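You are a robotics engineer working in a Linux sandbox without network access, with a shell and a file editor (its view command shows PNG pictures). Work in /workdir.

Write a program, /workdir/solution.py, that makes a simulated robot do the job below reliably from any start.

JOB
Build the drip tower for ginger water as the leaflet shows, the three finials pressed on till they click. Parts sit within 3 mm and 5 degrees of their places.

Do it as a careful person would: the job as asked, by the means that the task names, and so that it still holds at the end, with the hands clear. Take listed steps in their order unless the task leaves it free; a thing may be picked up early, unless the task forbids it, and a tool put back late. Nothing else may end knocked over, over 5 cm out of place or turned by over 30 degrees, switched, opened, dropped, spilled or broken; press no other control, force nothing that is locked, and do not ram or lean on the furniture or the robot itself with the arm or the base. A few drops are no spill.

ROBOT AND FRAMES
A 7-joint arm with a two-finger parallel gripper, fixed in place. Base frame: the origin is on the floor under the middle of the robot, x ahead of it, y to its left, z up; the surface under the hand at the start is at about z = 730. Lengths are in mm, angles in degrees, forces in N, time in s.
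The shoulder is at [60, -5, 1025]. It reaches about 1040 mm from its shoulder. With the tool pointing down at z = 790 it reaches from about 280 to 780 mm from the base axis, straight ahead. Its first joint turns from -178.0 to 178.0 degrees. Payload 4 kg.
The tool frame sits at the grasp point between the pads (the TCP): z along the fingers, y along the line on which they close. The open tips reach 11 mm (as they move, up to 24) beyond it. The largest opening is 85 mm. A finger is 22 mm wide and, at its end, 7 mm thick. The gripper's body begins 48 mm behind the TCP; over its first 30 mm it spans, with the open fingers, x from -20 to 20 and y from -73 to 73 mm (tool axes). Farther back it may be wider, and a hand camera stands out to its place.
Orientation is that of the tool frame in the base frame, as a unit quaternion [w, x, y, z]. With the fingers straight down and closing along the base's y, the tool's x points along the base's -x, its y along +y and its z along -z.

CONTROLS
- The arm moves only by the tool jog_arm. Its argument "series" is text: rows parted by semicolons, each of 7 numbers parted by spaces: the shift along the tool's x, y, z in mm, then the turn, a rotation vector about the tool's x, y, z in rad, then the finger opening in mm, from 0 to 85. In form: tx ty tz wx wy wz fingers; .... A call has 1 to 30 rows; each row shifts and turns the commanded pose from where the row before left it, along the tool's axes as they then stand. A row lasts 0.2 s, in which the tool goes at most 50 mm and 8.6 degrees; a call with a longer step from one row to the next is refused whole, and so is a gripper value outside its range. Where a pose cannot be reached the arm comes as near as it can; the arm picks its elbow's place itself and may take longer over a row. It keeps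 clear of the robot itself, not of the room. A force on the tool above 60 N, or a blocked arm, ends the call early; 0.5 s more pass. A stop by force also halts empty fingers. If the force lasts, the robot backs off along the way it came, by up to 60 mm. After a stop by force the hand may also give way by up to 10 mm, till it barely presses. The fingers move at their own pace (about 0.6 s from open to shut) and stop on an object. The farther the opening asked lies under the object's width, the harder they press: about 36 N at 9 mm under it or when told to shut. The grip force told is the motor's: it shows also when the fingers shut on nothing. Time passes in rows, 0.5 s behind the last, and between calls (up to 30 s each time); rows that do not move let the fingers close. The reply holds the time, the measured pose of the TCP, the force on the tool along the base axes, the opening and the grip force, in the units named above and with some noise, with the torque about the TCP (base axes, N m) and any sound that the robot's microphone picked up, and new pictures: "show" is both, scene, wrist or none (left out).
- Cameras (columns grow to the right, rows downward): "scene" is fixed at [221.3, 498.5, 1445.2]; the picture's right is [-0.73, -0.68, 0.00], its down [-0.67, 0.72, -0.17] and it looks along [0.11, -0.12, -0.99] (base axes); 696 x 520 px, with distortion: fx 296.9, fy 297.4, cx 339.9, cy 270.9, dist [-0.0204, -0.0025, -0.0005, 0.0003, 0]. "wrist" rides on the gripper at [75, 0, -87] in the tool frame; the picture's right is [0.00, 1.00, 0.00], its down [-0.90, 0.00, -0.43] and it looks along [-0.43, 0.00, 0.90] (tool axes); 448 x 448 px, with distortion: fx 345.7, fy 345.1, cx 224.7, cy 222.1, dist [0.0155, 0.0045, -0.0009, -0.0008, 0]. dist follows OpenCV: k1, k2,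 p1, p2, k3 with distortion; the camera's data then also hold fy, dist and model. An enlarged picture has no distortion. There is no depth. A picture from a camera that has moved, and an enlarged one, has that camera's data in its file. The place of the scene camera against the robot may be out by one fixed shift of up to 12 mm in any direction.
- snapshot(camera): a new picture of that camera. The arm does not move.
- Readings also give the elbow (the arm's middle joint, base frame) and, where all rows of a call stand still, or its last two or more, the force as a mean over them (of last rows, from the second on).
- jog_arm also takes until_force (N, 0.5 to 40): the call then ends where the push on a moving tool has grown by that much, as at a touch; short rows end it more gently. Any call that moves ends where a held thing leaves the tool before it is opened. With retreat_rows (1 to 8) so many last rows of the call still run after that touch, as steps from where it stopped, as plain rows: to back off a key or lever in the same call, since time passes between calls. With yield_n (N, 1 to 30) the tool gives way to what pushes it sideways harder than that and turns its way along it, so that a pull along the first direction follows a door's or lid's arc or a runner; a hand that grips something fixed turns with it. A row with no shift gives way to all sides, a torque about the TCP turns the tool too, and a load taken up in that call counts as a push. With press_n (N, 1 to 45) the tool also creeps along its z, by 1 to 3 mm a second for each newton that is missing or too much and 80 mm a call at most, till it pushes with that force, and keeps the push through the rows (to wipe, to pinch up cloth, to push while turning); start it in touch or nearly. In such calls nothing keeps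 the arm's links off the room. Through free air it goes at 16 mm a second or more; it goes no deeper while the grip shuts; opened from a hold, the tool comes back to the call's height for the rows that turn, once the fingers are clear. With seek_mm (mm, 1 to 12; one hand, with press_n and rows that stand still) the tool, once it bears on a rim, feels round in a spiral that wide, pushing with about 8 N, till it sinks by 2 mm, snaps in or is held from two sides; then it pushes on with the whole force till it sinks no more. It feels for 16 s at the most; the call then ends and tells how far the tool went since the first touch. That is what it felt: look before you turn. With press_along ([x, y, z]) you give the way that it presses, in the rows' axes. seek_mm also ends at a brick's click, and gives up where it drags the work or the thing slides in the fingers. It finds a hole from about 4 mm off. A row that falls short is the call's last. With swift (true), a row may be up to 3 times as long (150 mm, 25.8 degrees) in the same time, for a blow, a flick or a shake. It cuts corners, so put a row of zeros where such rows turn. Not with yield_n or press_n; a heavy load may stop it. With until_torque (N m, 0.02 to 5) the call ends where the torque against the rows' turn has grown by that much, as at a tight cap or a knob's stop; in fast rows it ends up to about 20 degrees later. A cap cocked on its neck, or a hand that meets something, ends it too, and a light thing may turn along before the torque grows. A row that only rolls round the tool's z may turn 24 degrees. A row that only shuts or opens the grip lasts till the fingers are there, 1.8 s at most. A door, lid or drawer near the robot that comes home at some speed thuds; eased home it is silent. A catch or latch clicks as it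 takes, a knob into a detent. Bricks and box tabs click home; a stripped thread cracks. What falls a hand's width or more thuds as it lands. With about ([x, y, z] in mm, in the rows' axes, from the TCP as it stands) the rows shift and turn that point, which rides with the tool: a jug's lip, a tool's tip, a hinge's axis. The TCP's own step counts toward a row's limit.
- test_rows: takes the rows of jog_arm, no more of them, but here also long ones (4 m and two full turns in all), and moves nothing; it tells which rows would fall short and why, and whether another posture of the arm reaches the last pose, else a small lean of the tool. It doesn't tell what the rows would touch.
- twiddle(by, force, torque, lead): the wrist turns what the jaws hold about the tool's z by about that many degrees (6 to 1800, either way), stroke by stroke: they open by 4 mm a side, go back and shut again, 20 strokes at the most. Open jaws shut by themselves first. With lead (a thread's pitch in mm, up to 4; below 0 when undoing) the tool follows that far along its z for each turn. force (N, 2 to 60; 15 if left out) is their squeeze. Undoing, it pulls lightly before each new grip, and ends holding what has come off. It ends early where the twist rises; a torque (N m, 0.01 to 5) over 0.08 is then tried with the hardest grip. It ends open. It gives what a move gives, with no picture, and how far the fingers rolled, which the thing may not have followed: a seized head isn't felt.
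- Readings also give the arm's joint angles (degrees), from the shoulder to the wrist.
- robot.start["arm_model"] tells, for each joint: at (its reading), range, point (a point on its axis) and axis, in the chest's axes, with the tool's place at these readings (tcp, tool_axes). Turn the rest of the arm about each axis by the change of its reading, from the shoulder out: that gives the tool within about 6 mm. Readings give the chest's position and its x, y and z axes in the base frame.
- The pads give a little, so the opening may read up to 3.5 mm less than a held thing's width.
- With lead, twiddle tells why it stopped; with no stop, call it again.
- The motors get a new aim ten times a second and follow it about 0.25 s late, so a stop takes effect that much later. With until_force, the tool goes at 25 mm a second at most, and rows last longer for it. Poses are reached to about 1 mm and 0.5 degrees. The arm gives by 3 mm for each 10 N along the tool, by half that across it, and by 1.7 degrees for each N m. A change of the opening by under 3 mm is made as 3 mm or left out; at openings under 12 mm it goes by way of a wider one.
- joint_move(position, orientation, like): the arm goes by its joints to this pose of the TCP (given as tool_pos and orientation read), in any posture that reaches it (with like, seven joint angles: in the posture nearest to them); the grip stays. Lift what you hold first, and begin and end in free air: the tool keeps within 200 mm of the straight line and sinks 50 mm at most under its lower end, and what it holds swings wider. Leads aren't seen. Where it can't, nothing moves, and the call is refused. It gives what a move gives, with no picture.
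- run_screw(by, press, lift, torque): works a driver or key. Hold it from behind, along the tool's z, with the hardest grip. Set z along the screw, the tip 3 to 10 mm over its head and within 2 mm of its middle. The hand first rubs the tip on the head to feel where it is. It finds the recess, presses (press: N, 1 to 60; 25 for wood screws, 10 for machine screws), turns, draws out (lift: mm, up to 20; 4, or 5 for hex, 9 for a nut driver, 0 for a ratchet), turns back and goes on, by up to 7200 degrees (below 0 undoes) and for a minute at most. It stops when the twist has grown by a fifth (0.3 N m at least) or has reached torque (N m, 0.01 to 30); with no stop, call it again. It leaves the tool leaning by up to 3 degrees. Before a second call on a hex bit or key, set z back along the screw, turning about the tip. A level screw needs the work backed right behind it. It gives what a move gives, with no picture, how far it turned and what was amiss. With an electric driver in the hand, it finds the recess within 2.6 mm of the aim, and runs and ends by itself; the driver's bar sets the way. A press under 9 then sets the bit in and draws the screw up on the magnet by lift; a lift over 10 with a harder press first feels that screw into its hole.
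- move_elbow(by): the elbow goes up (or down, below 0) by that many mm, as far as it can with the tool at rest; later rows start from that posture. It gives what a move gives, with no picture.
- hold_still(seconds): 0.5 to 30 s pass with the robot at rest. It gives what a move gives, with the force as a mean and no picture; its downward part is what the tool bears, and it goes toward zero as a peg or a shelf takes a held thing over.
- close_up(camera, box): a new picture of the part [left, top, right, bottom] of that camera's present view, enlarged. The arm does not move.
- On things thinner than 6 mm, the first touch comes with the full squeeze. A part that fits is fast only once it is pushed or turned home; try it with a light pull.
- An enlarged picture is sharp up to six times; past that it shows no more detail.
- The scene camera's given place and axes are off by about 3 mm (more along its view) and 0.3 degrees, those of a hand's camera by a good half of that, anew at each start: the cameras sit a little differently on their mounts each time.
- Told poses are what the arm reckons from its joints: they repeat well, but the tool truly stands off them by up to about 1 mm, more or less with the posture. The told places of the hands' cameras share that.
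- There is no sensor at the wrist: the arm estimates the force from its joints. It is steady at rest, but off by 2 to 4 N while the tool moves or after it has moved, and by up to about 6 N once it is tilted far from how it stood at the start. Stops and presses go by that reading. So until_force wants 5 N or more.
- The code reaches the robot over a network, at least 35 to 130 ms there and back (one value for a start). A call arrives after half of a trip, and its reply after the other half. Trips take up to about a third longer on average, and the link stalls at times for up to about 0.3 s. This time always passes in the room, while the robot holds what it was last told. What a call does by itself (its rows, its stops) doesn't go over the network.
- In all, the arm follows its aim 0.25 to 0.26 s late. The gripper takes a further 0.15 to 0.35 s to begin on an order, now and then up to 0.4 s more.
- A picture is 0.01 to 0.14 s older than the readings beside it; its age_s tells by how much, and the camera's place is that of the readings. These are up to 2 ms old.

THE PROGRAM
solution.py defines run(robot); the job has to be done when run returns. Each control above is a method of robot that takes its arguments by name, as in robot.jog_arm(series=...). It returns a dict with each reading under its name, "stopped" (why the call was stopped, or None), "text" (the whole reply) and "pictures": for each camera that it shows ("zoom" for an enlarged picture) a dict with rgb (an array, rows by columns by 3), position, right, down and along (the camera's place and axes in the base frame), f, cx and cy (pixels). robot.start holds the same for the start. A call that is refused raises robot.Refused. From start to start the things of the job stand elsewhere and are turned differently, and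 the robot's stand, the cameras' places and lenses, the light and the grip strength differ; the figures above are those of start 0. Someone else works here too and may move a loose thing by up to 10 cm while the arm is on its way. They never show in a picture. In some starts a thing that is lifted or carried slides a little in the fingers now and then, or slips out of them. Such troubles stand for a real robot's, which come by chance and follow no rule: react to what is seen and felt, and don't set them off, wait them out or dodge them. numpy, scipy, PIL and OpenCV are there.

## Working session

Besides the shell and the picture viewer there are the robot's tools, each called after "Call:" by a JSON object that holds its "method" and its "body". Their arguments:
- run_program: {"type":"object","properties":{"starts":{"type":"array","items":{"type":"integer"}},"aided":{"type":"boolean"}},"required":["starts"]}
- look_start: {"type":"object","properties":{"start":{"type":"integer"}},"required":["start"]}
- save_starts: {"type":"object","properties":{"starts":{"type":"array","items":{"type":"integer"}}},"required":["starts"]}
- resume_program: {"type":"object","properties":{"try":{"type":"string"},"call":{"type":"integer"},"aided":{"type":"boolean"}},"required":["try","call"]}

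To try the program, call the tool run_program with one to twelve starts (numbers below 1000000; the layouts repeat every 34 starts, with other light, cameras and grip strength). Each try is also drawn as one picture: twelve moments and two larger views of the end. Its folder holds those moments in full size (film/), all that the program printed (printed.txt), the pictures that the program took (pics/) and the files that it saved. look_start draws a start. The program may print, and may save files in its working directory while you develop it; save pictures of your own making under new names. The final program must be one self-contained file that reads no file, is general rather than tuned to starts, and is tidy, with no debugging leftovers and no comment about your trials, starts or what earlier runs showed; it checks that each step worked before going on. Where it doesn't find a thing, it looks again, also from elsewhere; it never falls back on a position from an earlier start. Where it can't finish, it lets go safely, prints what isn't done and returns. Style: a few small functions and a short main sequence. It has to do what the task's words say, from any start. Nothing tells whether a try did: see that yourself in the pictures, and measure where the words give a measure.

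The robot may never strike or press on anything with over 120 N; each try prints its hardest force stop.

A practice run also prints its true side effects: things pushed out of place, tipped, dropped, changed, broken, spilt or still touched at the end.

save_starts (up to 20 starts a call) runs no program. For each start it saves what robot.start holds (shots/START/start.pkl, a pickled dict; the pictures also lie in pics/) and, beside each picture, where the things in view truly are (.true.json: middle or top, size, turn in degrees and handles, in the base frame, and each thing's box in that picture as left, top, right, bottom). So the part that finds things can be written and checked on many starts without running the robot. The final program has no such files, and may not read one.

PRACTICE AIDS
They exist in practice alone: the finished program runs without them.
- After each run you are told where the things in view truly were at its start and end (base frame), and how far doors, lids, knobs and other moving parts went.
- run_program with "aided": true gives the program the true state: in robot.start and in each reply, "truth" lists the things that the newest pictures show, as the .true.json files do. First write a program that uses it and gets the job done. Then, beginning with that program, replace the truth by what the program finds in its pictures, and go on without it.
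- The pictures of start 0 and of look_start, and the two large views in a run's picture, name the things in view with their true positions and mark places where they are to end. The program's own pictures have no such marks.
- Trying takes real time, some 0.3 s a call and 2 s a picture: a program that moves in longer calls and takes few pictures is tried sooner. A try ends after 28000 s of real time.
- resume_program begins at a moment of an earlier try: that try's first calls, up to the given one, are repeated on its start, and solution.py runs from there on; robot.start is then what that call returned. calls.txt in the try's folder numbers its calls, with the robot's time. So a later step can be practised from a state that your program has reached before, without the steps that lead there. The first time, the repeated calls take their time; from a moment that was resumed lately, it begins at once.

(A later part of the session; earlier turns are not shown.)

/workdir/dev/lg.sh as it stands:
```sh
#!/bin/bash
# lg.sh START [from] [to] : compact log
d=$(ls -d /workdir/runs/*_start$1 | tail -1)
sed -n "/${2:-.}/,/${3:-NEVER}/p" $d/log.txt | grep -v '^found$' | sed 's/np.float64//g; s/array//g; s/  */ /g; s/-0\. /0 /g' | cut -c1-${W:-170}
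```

```bash
cd /workdir/dev; for s in 37 40 54; do echo "--- $s"; W=200 ./lg.sh $s "DROPPED finial" | grep -E "DROPPED|TROUBLE|identify finial|pick finial|detour|HEARD thud|width|^base" | cut -c1-170 | head -32; done
```

```text
--- 37
DROPPED finial [ 608.5 142.8 1002.7]
TROUBLE the finial slipped out of the fingers 1415.4 [ 608.5 142.9 1002.7]
base 0.61
 identify finial [649.6 97.3 741. ] finial 0.59 [649. 97. 741.] t0| finial 0.35 [647. 97. 741.] t180| finial 0.31 [654. 98. 741.] t132| finial 0.27 [645. 96. 741.] t90|
 identify finial [646.5 273.4 741. ] tank 0.19 [628. 288. 760.] t90| finial 0.14 [646. 271. 741.] t0| tank 0.14 [641. 286. 765.] t43| tank 0.12 [649. 270. 767.] t0|
 identify finial [650. 676. 740.6] tank 0.21 [670. 666. 759.] t89| tank 0.16 [656. 659. 764.] t44| tank 0.16 [665. 669. 767.] t0| tank 0.14 [671. 671. 767.] t180|
 identify finial [304. 300. 774.6] tank 0.68 [307. 315. 792.] t94| tank 0.33 [299. 311. 797.] t43| tank 0.30 [313. 297. 767.] t0| finial 0.26 [303. 304. 775.] t0|
 identify finial [558. 336. 993.6] finial 0.06 [558. 322. 994.] t0| finial 0.05 [557. 318. 994.] t180| finial 0.04 [564. 317. 994.] t130| finial 0.03 [555. 320. 994.] t90
pick finial [648.7 96.8 741. ] tilt 0 lean 0 [0 0. 30.8]
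 width 20.8 22 [ 0.2 -0.4 0.5]
pick finial [465.2 133.3 741. ] tilt 0 lean 0 [0 0. 30.8]
 width 20.8 22 [ 0.5 -0.4 1.1]
TROUBLE no finial is to be seen 1810.8 [ 458. 291. 1078.8]
base 0.53
 identify finial [646.3 273.5 741. ] tank 0.18 [625. 285. 760.] t90| finial 0.15 [646. 272. 741.] t0| tank 0.14 [641. 286. 765.] t43| tank 0.12 [650. 270. 767.] t0|
pick finial [304.4 303.1 775. ] tilt 0 lean 0 [0 0. 30.8]
TROUBLE the finial shifted between the fingers 2108.9 [309.7 317.6 795.6]
base 0.53
 identify finial [646.3 272.4 741. ] tank 0.20 [629. 291. 759.] t90| tank 0.15 [631. 273. 764.] t44| finial 0.13 [646. 271. 741.] t0| tank 0.12 [650. 271. 767.] t0|
 identify finial [310.4 311.9 775. ] tank 0.56 [309. 317. 791.] t92| tank 0.33 [304. 315. 798.] t41| tank 0.24 [309. 299. 801.] t0| tank 0.23 [303. 309. 767.] t0|
 identify finial [356. 360. 774.6] finial 0.23 [356. 357. 775.] t0| finial 0.10 [356. 361. 775.] t88| finial 0.09 [364. 352. 776.] t132| finial 0.07 [352. 360. 775.] t180
 identify finial [550. 290. 993.6] finial 0.30 [558. 317. 994.] t180| finial 0.10 [563. 310. 994.] t131| finial 0.04 [569. 300. 994.] t0| finial 0.04 [539. 289. 993.] t87
 identify finial [476. 488. 740.6] finial 0.22 [478. 490. 740.] t89| finial 0.15 [477. 492. 740.] t131| finial 0.10 [479. 488. 741.] t0| finial 0.00 [479. 506. 741.] t180
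 identify finial [438. 538. 740.6] finial 0.19 [433. 551. 740.] t84| finial 0.10 [449. 524. 741.] t129| finial 0.07 [446. 521. 741.] t180| finial 0.07 [451. 526. 741.] t0
TROUBLE no finial is to be seen 2378.6 [ 329.3 382.9 1010.9]
base 0.53
 identify finial [647.1 272.4 741. ] tank 0.19 [629. 290. 760.] t90| tank 0.15 [641. 287. 765.] t43| finial 0.15 [646. 272. 741.] t0| tank 0.11 [653. 267. 767.] t0|
 identify finial [342. 668. 740.6] tank 0.29 [363. 658. 760.] t88| tank 0.13 [355. 647. 763.] t42| tank 0.12 [327. 680. 767.] t0| finial 0.11 [344. 667. 741.] t89|
 identify finial [400. 508. 740.6] tank 0.20 [380. 514. 759.] t90| tank 0.16 [396. 525. 767.] t0| tank 0.13 [411. 497. 764.] t42| finial 0.10 [376. 496. 740.] t87|
 identify finial [422. 558. 740.6] tank 0.29 [425. 577. 758.] t89| finial 0.17 [433. 551. 740.] t84| tank 0.16 [434. 568. 767.] t0| finial 0.10 [430. 548. 741.] t130|
TROUBLE no finial is to be seen 2717.0 [360.1 709.1 976.3]
--- 40
DROPPED finial [ 632.5 78.5 1047. ]
TROUBLE the finial slipped out of the fingers 1020.7 [ 632.5 78.6 1047. ]
 identify finial [274. 212. 774.6] finial 0.13 [274. 203. 775.] t82| finial 0.07 [289. 212. 775.] t0| finial 0.04 [290. 211. 776.] t132| finial 0.03 [278. 219. 775.] t180
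 identify finial [354. 580. 740.6] finial 0.26 [360. 577. 739.] t88| finial 0.16 [361. 574. 741.] t131| finial 0.16 [356. 582. 741.] t180| finial 0.11 [355. 587. 741.] t0
 identify finial [396. 344. 740.6] finial 0.19 [396. 338. 742.] t87| finial 0.17 [396. 338. 741.] t0| finial 0.15 [391. 340. 741.] t180| finial 0.13 [397. 341. 741.] t130
pick finial [ 704.1 -120.3 741. ] tilt 0 lean 0 [0 0. 30.8]
 width 20.9 22 [0.2 0.3 1.1]
pick finial [913.3 85. 741. ] tilt 32 lean 32 [ 4.9 0. 31.2]
 width 20.9 22 [0.4 0.1 0.5]
TROUBLE no finial is to be seen 1251.2 [ 473.5 22.5 1079.3]
 identify finial [328. 270. 774.6] finial 0.34 [334. 267. 775.] t0| finial 0.14 [340. 275. 774.] t89| finial 0.12 [337. 267. 775.] t180| finial 0.10 [346. 265. 776.] t133
pick finial [333.8 267.3 775. ] tilt 0 lean 0 [0 0. 30.8]
 width 0.0 22 [ 0.1 0 1. ]
TROUBLE the fingers did not close on the finial 1348.7 [341.1 282.7 795.8]
 identify finial [340.5 281.9 775. ] finial 0.22 [344. 275. 775.] t0| finial 0.13 [336. 270. 775.] t129| finial 0.11 [345. 274. 775.] t89| finial 0.09 [343. 276. 775.] t1
 identify finial [426. 360. 740.6] finial 0.14 [412. 346. 740.] t89| finial 0.09 [417. 349. 741.] t0| finial 0.06 [441. 373. 742.] t130| finial 0.00 [437. 380. 741.] t180
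 identify finial [364. 402. 740.6] finial 0.14 [363. 401. 741.] t0| finial 0.13 [365. 395. 740.] t87| finial 0.12 [362. 399. 741.] t180| finial 0.07 [365. 402. 741.] t130
 identify finial [246. 330. 774.6] finial 0.19 [257. 345. 775.] t0| finial 0.08 [258. 343. 776.] t131| finial 0.07 [257. 345. 774.] t87| finial 0.06 [251. 344. 775.] t180
 identify finial [458. 384. 740.6] finial 0.22 [461. 385. 740.] t88| finial 0.13 [461. 384. 741.] t0| finial 0.13 [460. 386. 741.] t131| finial 0.12 [462. 380. 741.] t180
 identify finial [376. 534. 740.6] finial 0.11 [379. 540. 740.] t85| finial 0.08 [384. 532. 741.] t130| finial 0.01 [390. 546. 741.] t0| finial 0.00 [359. 530. 741.] t180
 identify finial [332. 570. 740.6] finial 0.13 [321. 570. 741.] t87| finial 0.02 [343. 558. 741.] t0| finial 0.00 [345. 559. 742.] t130| finial 0.00 [344. 558. 741.] t180
TROUBLE no finial is to be seen 1531.8 [ 250.6 399.4 1010.6]
 identify finial [280. 296. 774.6] finial 0.13 [292. 310. 775.] t0| finial 0.07 [290. 310. 776.] t131| finial 0.06 [286. 309. 775.] t180| finial 0.06 [291. 309. 774.] t90
 identify finial [244. 262. 774.6] finial 0.04 [233. 248. 741.] t0| finial 0.03 [226. 254. 774.] t84| finial 0.02 [241. 266. 775.] t180| finial 0.02 [238. 242. 775.] t0|
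 identify finial [206. 300. 774.6] finial 0.04 [209. 297. 775.] t0| finial 0.03 [194. 287. 741.] t0| finial 0.02 [206. 302. 775.] t180| finial 0.02 [195. 287. 774.] t86|
 identify finial [684. 568. 740.6] finial 0.04 [688. 578. 741.] t90| finial 0.04 [680. 566. 741.] t0| finial 0.02 [697. 568. 742.] t131| finial 0.01 [695. 554. 741.] t180
 identify finial [288. 546. 740.6] finial 0.16 [284. 551. 740.] t87| finial 0.16 [286. 547. 741.] t0| finial 0.13 [285. 545. 741.] t180| finial 0.11 [287. 546. 741.] t131
 identify finial [318. 490. 740.6] finial 0.15 [314. 493. 740.] t87| finial 0.14 [316. 490. 741.] t0| finial 0.11 [314. 486. 741.] t180| finial 0.08 [316. 491. 741.] t131
TROUBLE no finial is to be seen 1725.3 [ 230.1 322.9 1010.5]
--- 54
DROPPED finial [ 678.1 125.1 1051.9]
TROUBLE the finial slipped out of the fingers 1164.2 [ 678.1 125.2 1051.9]
 identify finial [666. 122. 740.6] finial 0.10 [656. 103. 742.] t131| finial 0.04 [655. 112. 741.] t0| finial 0.03 [687. 143. 741.] t88| finial 0.02 [685. 142. 741.] t180
 identify finial [304. 282. 774.6] finial 0.32 [308. 282. 775.] t0| finial 0.14 [311. 282. 774.] t89| finial 0.10 [311. 285. 775.] t180| finial 0.09 [319. 281. 776.] t131
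pick finial [501.2 269.4 741. ] tilt 16 lean 16 [ 1.3 0. 31.2]
 width 20.7 22 [ 0.4 -0.8 0.8]
pick finial [307.6 281.9 775. ] tilt 0 lean 0 [0 0. 30.8]
 width 0.0 22 [-0.3 -0.1 0.6]
TROUBLE the fingers did not close on the finial 1380.9 [311.6 298.2 795.4]
 identify finial [312.6 298.7 775. ] finial 0.33 [308. 284. 775.] t0| finial 0.13 [312. 283. 774.] t91| finial 0.10 [310. 285. 775.] t130| finial 0.08 [315. 292. 775.] t1
pick finial [307.6 283.6 775. ] tilt 0 lean 0 [0 0. 30.8]
 width 0.0 22 [-0.1 0.3 0.5]
TROUBLE the fingers did not close on the finial 1506.2 [304.7 290.6 795.3]
 identify finial [304.1 292. 775. ] finial 0.14 [311. 283. 774.] t89| finial 0.13 [319. 282. 775.] t0| finial 0.10 [311. 285. 775.] t180| finial 0.10 [320. 281. 776.] t13
 identify finial [366. 326. 774.6] finial 0.22 [367. 330. 775.] t0| finial 0.06 [372. 333. 774.] t89| finial 0.06 [380. 326. 775.] t131| finial 0.05 [370. 336. 775.] t180
 identify finial [340. 374. 774.6] finial 0.12 [329. 377. 775.] t0| finial 0.04 [330. 373. 777.] t130| finial 0.04 [329. 377. 775.] t88| finial 0.04 [324. 369. 775.] t180
 identify finial [288. 406. 774.6] finial 0.13 [299. 417. 775.] t0| finial 0.06 [300. 414. 776.] t131| finial 0.05 [298. 417. 774.] t88| finial 0.05 [297. 414. 775.] t180
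 identify finial [578. 24. 740.6] finial 0.01 [584. 23. 741.] t0| finial 0.01 [576. 21. 741.] t180| finial 0.00 [576. 19. 741.] t90| finial 0.00 [566. 14. 742.] t131|
 identify finial [368. 578. 740.6] finial 0.11 [363. 584. 739.] t87| finial 0.11 [373. 574. 741.] t131| finial 0.09 [367. 581. 741.] t180| finial 0.08 [366. 584. 741.] t0
 identify finial [524. 418. 740.6] finial 0.20 [525. 422. 739.] t88| finial 0.13 [527. 418. 741.] t180| finial 0.11 [529. 422. 741.] t0| finial 0.10 [524. 423. 741.] t130
pick finial [874.3 212.4 741. ] tilt 24 lean 24 [ 2.2 0. 31.7]
 width 20.7 22 [-0.8 0.1 0.4]
TROUBLE no finial is to be seen 1806.0 [ 585. 278.6 1079.2]
 identify finial [466. 66. 740.6] finial 0.11 [450. 88. 742.] t131| finial 0.01 [458. 82. 741.] t0| finial 0.01 [462. 88. 741.] t90| finial 0.01 [461. 89. 741.] t180|
 identify finial [310. 524. 740.6] finial 0.15 [308. 529. 740.] t87| finial 0.12 [310. 523. 741.] t180| finial 0.09 [308. 528. 741.] t0| finial 0.08 [310. 527. 741.] t131
 identify finial [326. 538. 740.6] finial 0.13 [308. 529. 741.] t87| finial 0.12 [310. 525. 741.] t0| finial 0.10 [309. 523. 741.] t180| finial 0.07 [310. 527. 741.] t131
TROUBLE no finial is to be seen 1963.1 [ 241.7 367.8 1010.4]
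 identify finial [444. 126. 740.6] finial 0.01 [445. 111. 741.] t0| finial 0.01 [456. 146. 741.] t131| finial 0.00 [451. 144. 740.] t90| finial 0.00 [448. 146. 741.] t180
 identify finial [350. 562. 740.6] finial 0.13 [341. 562. 740.] t88| finial 0.03 [363. 553. 741.] t0| finial 0.00 [361. 551. 741.] t180| finial 0.00 [365. 551. 742.] t130
 identify finial [356. 478. 740.6] finial 0.07 [355. 483. 741.] t88| finial 0.06 [356. 477. 741.] t180| finial 0.05 [355. 481. 741.] t0| finial 0.05 [356. 481. 741.] t130
TROUBLE no finial is to be seen 2120.1 [ 256.2 317. 1010.9]
 identify finial [462. 194. 740.6] finial 0.11 [480. 214. 741.] t131| finial 0.10 [440. 197. 740.] t89| finial 0.04 [445. 209. 741.] t180| finial 0.03 [447. 197. 741.] t0
```

```bash
cd /workdir && wc -l src/*.py && cat build.sh && ls runs | tail -20 && cat src/a_shapes.py
```

```text
  292 src/a_shapes.py
  210 src/b_vision.py
  198 src/c_find.py
  213 src/d_hand.py
   55 src/e_arm.py
  236 src/f_bench.py
  377 src/g_build.py
   19 src/h_dev.py
 1600 total
#!/bin/bash
# ./build.sh -> dev build with logging; ./build.sh final -> clean build
cd /workdir
if [ "$1" = final ]; then cat src/*.py | grep -v '# DEV$' > solution.py; else cat src/*.py > solution.py; fi
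python3 -c "import ast;ast.parse(open('/workdir/solution.py').read())" && wc -l solution.py
033_start21
033_start23
034_start24
034_start25
034_start27
034_start28
034_start29
034_start30
035_start1
035_start18
035_start31
035_start32
035_start5
035_start9
036_start37
036_start40
036_start46
036_start51
036_start54
036_start56
"""Builds the drip tower: finds the parts with the hand camera and sets them together in the leaflet's order.

Lengths are in mm. A pose is a 4 x 4 matrix; a part's z runs up its axis from its lowest point.
"""
from collections import Counter
from copy import copy
from functools import lru_cache
from itertools import islice, product

import cv2
import numpy as np
from scipy.ndimage import distance_transform_edt, maximum_filter
from scipy.optimize import least_squares
from scipy.spatial import ConvexHull
from scipy.spatial.transform import Rotation

TABLE = 730.0
UP = np.array([0.0, 0.0, 1.0])


class Trouble(Exception):
    """A step that did not work."""


LOG = open("log.txt", "w")  # DEV
np.set_printoptions(precision=1, suppress=True, linewidth=200)  # DEV
def log(*a): print(*a, file=LOG, flush=True)  # DEV


# ---------------------------------------------------------------- poses

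def pose(at=(0, 0, 0), turn=np.eye(3)):
    result = np.eye(4)
    result[:3, :3], result[:3, 3] = turn, at
    return result


def spin(axes, *degrees):
    return pose(turn=Rotation.from_euler(axes, degrees[0] if len(axes) == 1 else degrees, degrees=True).as_matrix())


def carry(by, points):
    return np.asarray(points, float) @ by[:3, :3].T + by[:3, 3]


def inverse(of):
    return pose(-of[:3, :3].T @ of[:3, 3], of[:3, :3].T)


def shifted(of, by):
    return pose(of[:3, 3] + by, of[:3, :3])


def twist(six):
    return pose(six[:3], Rotation.from_rotvec(six[3:]).as_matrix())


def unit(vectors):
    return vectors / (np.linalg.norm(vectors, axis=-1, keepdims=True) + 1e-9)


def apart(point, other):
    return np.linalg.norm((point - other)[:2])


def bearing(vector):
    return np.degrees(np.arctan2(vector[1], vector[0]))


def slant(of):
    return np.degrees(np.arccos(np.clip(of[2, 2], -1, 1)))


def on_its_side(of):
    return 15 < slant(of) < 165


def circle(radius, height, spacing=1.5):
    """Points on a level circle, and its outward directions there."""
    angles = np.linspace(0, 2 * np.pi, max(16, int(2 * np.pi * radius / spacing)), endpoint=False)
    out = np.c_[np.cos(angles), np.sin(angles), 0 * angles]
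    return out * radius + height * UP, out


# ---------------------------------------------------------------- shapes

class Round:
    """A turned part. Its profile of (radius, height) runs from the foot outwards, up and back to the axis.

    rim is the circle that shows best from above; grips are heights for the finger tips, the best first;
    lies are the slants of its axis at which it rests on its side.
    """
    CELL, MARGIN = 0.25, 30

    def __init__(self, name, colour, profile, rim, grips=(), lies=(90,)):
        self.name, self.colour, self.rim, self.grips, self.lies = name, colour, rim, grips, lies
        self.profile = np.array(profile, float)
        self.radius, self.height = self.profile.max(0)
        self.middle = UP * self.height / 2
        self.reach = np.hypot(self.radius, self.height / 2)
        self.normals = unit(np.diff(self.profile, axis=0)[:, ::-1] * [1, -1])
        size = (np.array([self.height + 2 * self.MARGIN, self.radius + self.MARGIN]) / self.CELL).astype(int)
        corners = np.round((self.profile + [0, self.MARGIN]) / self.CELL).astype(np.int32)
        solid = cv2.fillPoly(np.zeros(size, np.uint8), [corners], 1)
        self.field = (distance_transform_edt(1 - solid) - distance_transform_edt(solid)) * self.CELL

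    def distance(self, points):
        cells = np.stack([points[..., 2] + self.MARGIN, np.hypot(points[..., 0], points[..., 1])], -1) / self.CELL
        kept = np.clip(cells, 0, np.array(self.field.shape) - 1)
        index = (kept + 0.49).astype(int)
        return self.field[index[..., 0], index[..., 1]] + np.linalg.norm(cells - kept, axis=-1) * self.CELL

    def edges(self, eye):
        """Points and directions of the creases and outlines that face the eye."""
        points, directions = [], []
        for (radius, height), before, after in zip(self.profile[1:-1], self.normals[:-1], self.normals[1:]):
            ring, out = circle(radius, height)
            sight = eye - ring
            first, second = (((n[0] * out + n[1] * UP) * sight).sum(1) > 0 for n in (before, after))
            shown = (first != second) | ((before @ after < 0.87) & (first | (self.colour == "glass")))
            points.append(ring[shown])
            directions.append(np.cross(UP, out[shown]))
        for start, end, (across, upward) in zip(self.profile[:-1], self.profile[1:], self.normals):
            cosine = (across * start[0] - upward * (eye[2] - start[1])) / (across * np.hypot(*eye[:2]) + 1e-9)
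            length = np.linalg.norm(end - start)
            if across > 0.1 and abs(cosine) < 0.97 and length > 1.5:
                line = start + np.outer((np.arange(int(length / 1.5)) + 0.5) / int(length / 1.5), end - start)
                for angle in np.arctan2(eye[1], eye[0]) + np.arccos(cosine) * np.array([1, -1]):
                    plane = np.array([[np.cos(angle), np.sin(angle), 0], UP])
                    points.append(line @ plane)
                    directions.append(np.tile((end - start) @ plane / length, (len(line), 1)))
        return np.vstack(points), np.vstack(directions)

    def skin(self, eye):
        """Points that face the eye and show the part's colour."""
        points = [np.zeros((0, 3))]
        for start, end, (across, upward) in zip(self.profile[:-1], self.profile[1:], self.normals):
            count = int(np.linalg.norm(end - start) / 4) + 1
            for radius, height in start + np.outer((np.arange(count) + 0.5) / count, end - start):
                if radius > min(self.radius * 0.85, self.radius - 7 * (self.radius < 23)) and across > -0.1:
                    ring, out = circle(radius, height, 6)
                    points.append(ring[((across * out + upward * UP) * unit(eye - ring)).sum(1) > 0.4])
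        return np.vstack(points)

    def hull(self):
        """Points all over the outside."""
        heights = np.linspace(0, self.height, int(self.height / 10) + 2)
        return np.vstack([circle(self.width_at(height) / 2, height, 12)[0] for height in heights])

    def width_at(self, height):
        row = self.field[int((max(height, 0) + self.MARGIN) / self.CELL)]
        return 2 * self.CELL * np.flatnonzero(row <= 0.3).max()

    def resting(self, angle):
        """The pose in which it touches the table with its axis at this slant and its middle over the origin."""
        turn = spin("y", angle)
        lowest = (self.profile @ [-abs(turn[2, 0]), turn[2, 2]]).min()
        return shifted(turn, (TABLE - lowest) * UP - carry(turn, self.middle) * [1, 1, 0])


class Plate:
    """A flat part with round corners; holes are (x, y, radius, chamfer), the large one first."""

    def __init__(self, name, colour, size, holes=(), corner=12):
        self.name, self.colour, self.holes = name, colour, holes
        self.size, self.height = np.array(size, float), size[2]
        self.middle = UP * self.height / 2
        self.reach = self.radius = np.linalg.norm(self.size) / 2 - 4
        ring, out = circle(corner, self.height)
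        points, outs = [ring + np.sign(out) * (self.size / 2 - corner)], [out]
        for out in np.array([[1, 0, 0], [0, 1, 0], [-1, 0, 0], [0, -1, 0]]):
            along = np.cross(UP, out)
            half = abs(along) @ self.size / 2 - corner - 1
            points.append(out * self.size / 2 + np.outer(np.arange(-half, half, 2.5), along) + self.height * UP)
            outs.append(np.tile(out, (len(points[-1]), 1)))
        self.outline, self.out = np.vstack(points), np.vstack(outs)

    def distance(self, points):
        beyond = abs(points - self.middle) - self.size / 2
        result = np.linalg.norm(np.maximum(beyond, 0), axis=-1) + np.minimum(beyond.max(-1), 0)
        for x, y, radius, _ in self.holes[:1]:
            inside = np.maximum(radius - np.hypot(points[..., 0] - x, points[..., 1] - y), 0)
            result = np.where(inside > 0, np.hypot(inside, np.maximum(result, 0)), result)
        return result

    def edges(self, eye):
        facing = (self.out * unit(eye - self.outline)).sum(1) > 0.1
        points, outs = [self.outline, self.outline[facing] - self.height * UP], [self.out, self.out[facing]]
        for x, y, radius, chamfer in self.holes:
            for ring, out in (circle(radius, self.height - chamfer, 1), circle(radius + chamfer, self.height, 2)):
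                points.append(ring + [x, y, 0])
                outs.append(out)
        return np.vstack(points), np.cross(UP, np.vstack(outs))

    def skin(self, eye):
        grid = np.stack(np.meshgrid(*(np.linspace(4 - half, half - 4, 9) for half in self.size[:2] / 2), self.height), -1)
        points = grid.reshape(-1, 3)
        for x, y, radius, _ in self.holes:
            points = points[np.hypot(points[:, 0] - x, points[:, 1] - y) > radius + 4]
        return points

    def hull(self):
        return np.vstack([self.outline[::5], self.outline[::5] - self.height * UP])


def basket(name, colour, top):
    return Round(name, colour, [(0, 0), (21.9, 0), (22.9, 1), (22.9, 6), (27.05, 6), (27.05, top - 0.6), (26.5, top), (24.7, top),
                                (23.5, top - 1.2), (23.5, top - 8), (0, top - 8)], rim=(27, top), grips=(top - 16, top - 12))


AXIS = np.array([0.0, -15.0, 0.0])
POST_PLACES = [AXIS + carry(spin("z", angle), [60, 0, 0]) for angle in (90, 210, 330)]
POST_HOLES = [(x, y, 5.45, 1.1) for x, y, _ in POST_PLACES]

BASE = Plate("base", "neutral", (156, 140, 22), [(0, -15, 29.8, 1.2)] + POST_HOLES)
DECK = Plate("deck", "wood", (132, 118, 12), [(0, -15, 18, 1.2)] + POST_HOLES)
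RACK = Plate("rack", "neutral", (215, 137, 34), corner=5)
LEAFLET = Plate("leaflet", "neutral", (440, 310, 6))
BUMP = Plate("bump", "neutral", (10, 10, 40), corner=2)  # stands for something unseen that a finger tip has met
CARAFE = Round("carafe", "glass", [(0, 0), (29.1, 0), (29.1, 45), (27, 62), (25.2, 62), (27, 45), (27, 4), (0, 4)],
               rim=(26.6, 62), grips=(28, 36))
PALE_POST = Round("pale post", "pale wood", [(0, 0), (4, 0), (5, 1), (5, 14), (9, 14), (9, 99), (5, 99), (5, 122), (4, 123), (0, 123)],
                  rim=(9, 99), grips=(70, 82, 55))
DARK_POST = Round("dark post", "dark wood", [(0, 0), (9, 0), (9, 122), (5, 122), (5, 143), (4, 144), (0, 144)],
                  rim=(9, 122), grips=(93, 105, 78))
FUNNEL = Round("funnel", "neutral", [(0, 0), (4, 0), (17.4, 18), (17.4, 28), (27.05, 28), (27.05, 55.4), (26.5, 56), (24.7, 56),
                                     (23.5, 54.8), (23.5, 32), (0, 32)], rim=(27, 56), grips=(35, 42), lies=(51, 90))
FILTER = Round("filter disc", "neutral", [(0, 0), (22.5, 0), (22.5, 2.5), (6.4, 2.5), (6.4, 16), (5.4, 17), (0, 17)],
               rim=(22.5, 2.5), grips=(10, -3), lies=(140,))
GINGER = basket("ginger basket", "magenta", 34)
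CUMIN = basket("cumin basket", "green", 26)
LEMON = basket("lemon peel basket", "gold", 26)
FINIAL = Round("finial", "gold", [(0, 12), (5.3, 12), (5.3, 1.1), (6.4, 0), (9.8, 0), (10.6, 0.8), (10.6, 16.2), (4, 21), (0, 22)],
               rim=(10.6, 16), grips=(4, 7), lies=(90, 131))
VALVE = Round("valve", "gold", [(0, 0), (2.5, 0), (17.4, 18.5), (17.4, 28), (20.9, 28), (20.9, 47.4), (20.3, 48), (11.9, 48),
                                (10.6, 46.7), (10.6, 34), (0, 34)], rim=(20.8, 48), grips=(32, 37), lies=(51, 70, 90))
TANK = Round("tank", "glass", [(0, 0), (9.7, 0), (9.7, 12), (23, 12), (28.9, 18), (28.9, 74), (25.8, 74), (25.8, 18), (0, 18)],
             rim=(28.9, 74), grips=(44, 54), lies=(42, 90))
LID = Round("lid", "wood", [(0, 0), (24, 0), (25, 1), (25, 6), (29.3, 6), (29.3, 14), (8, 14), (10.9, 25), (8.2, 28), (0, 28)],
            rim=(29.3, 14), grips=(17, 20, 7.5), lies=(90, 146))
RING = Round("ring", "neutral", [(0, 0), (29, 0), (29, 18), (11.5, 18), (10.3, 16.8), (10.3, 1), (0, 1)], rim=(29, 18))

# The leaflet's steps: the part, the place of its foot in the base's frame, and how far it slides into or onto its seat.
STEPS = [(CARAFE, AXIS + 18 * UP, 4),
         *[(PALE_POST, place + 8 * UP, 14) for place in POST_PLACES],
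         (DECK, 107 * UP, 24),
         (FUNNEL, AXIS + 91 * UP, 28),
         (FILTER, AXIS + 123 * UP, 24),
         (GINGER, AXIS + 141 * UP, 6),
         (CUMIN, AXIS + 169 * UP, 6),
         (LEMON, AXIS + 189 * UP, 6),
         *[(DARK_POST, place + 119 * UP, 12) for place in POST_PLACES],
         (DECK, 241 * UP, 22),
         *[(FINIAL, place + 253 * UP, 10) for place in POST_PLACES],
         (VALVE, AXIS + 225 * UP, 28),
         (TANK, AXIS + 261 * UP, 12),
         (LID, AXIS + 327 * UP, 6)]
DROPS = {FILTER: 14}  # how high over its seat a part is let go where the fingers have no room to follow it in
PARTS = [shape for shape, _, _ in STEPS]
STOCK = Counter([BASE, RACK, RING] + PARTS)
POSTS = (PALE_POST, DARK_POST)
RACK_PLACES = [(side * x, y, 0) for side in (1, -1) for x in (-83.5, -33.5, 16.5) for y in (-31, 31)]
NESTS = {  # how high over the table a part stands in a holder
    (RACK, PALE_POST): 20, (RACK, DARK_POST): 12, (RACK, FUNNEL): 6, (RACK, VALVE): 6, (RING, TANK): 1}


class Thing:
    """A shape at a pose."""

    def __init__(self, shape, at):
        self.shape, self.pose = shape, at

    @property
    def middle(self):
        return carry(self.pose, self.shape.middle)

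    def hull(self):
        return carry(self.pose, self.shape.hull())

    def moved(self, by):
        return Thing(self.shape, by @ self.pose)

    def distance(self, points):
        return self.shape.distance(carry(inverse(self.pose), points))

    def covers(self, point, margin):
        """Whether the point lies in the thing's bulk, or over or under it."""
        plumb = point * [1, 1, 0] + np.outer(TABLE + np.arange(0, 280, 5), UP)
        local = carry(inverse(self.pose), plumb) - self.shape.middle
        if isinstance(self.shape, Plate):
            return (abs(local) < self.shape.size / 2 + [margin, margin, 3]).all(1).any()
        return ((np.hypot(*local.T[:2]) < self.shape.radius + margin) & (abs(local[:, 2]) < self.shape.height / 2 + 3)).any()
```

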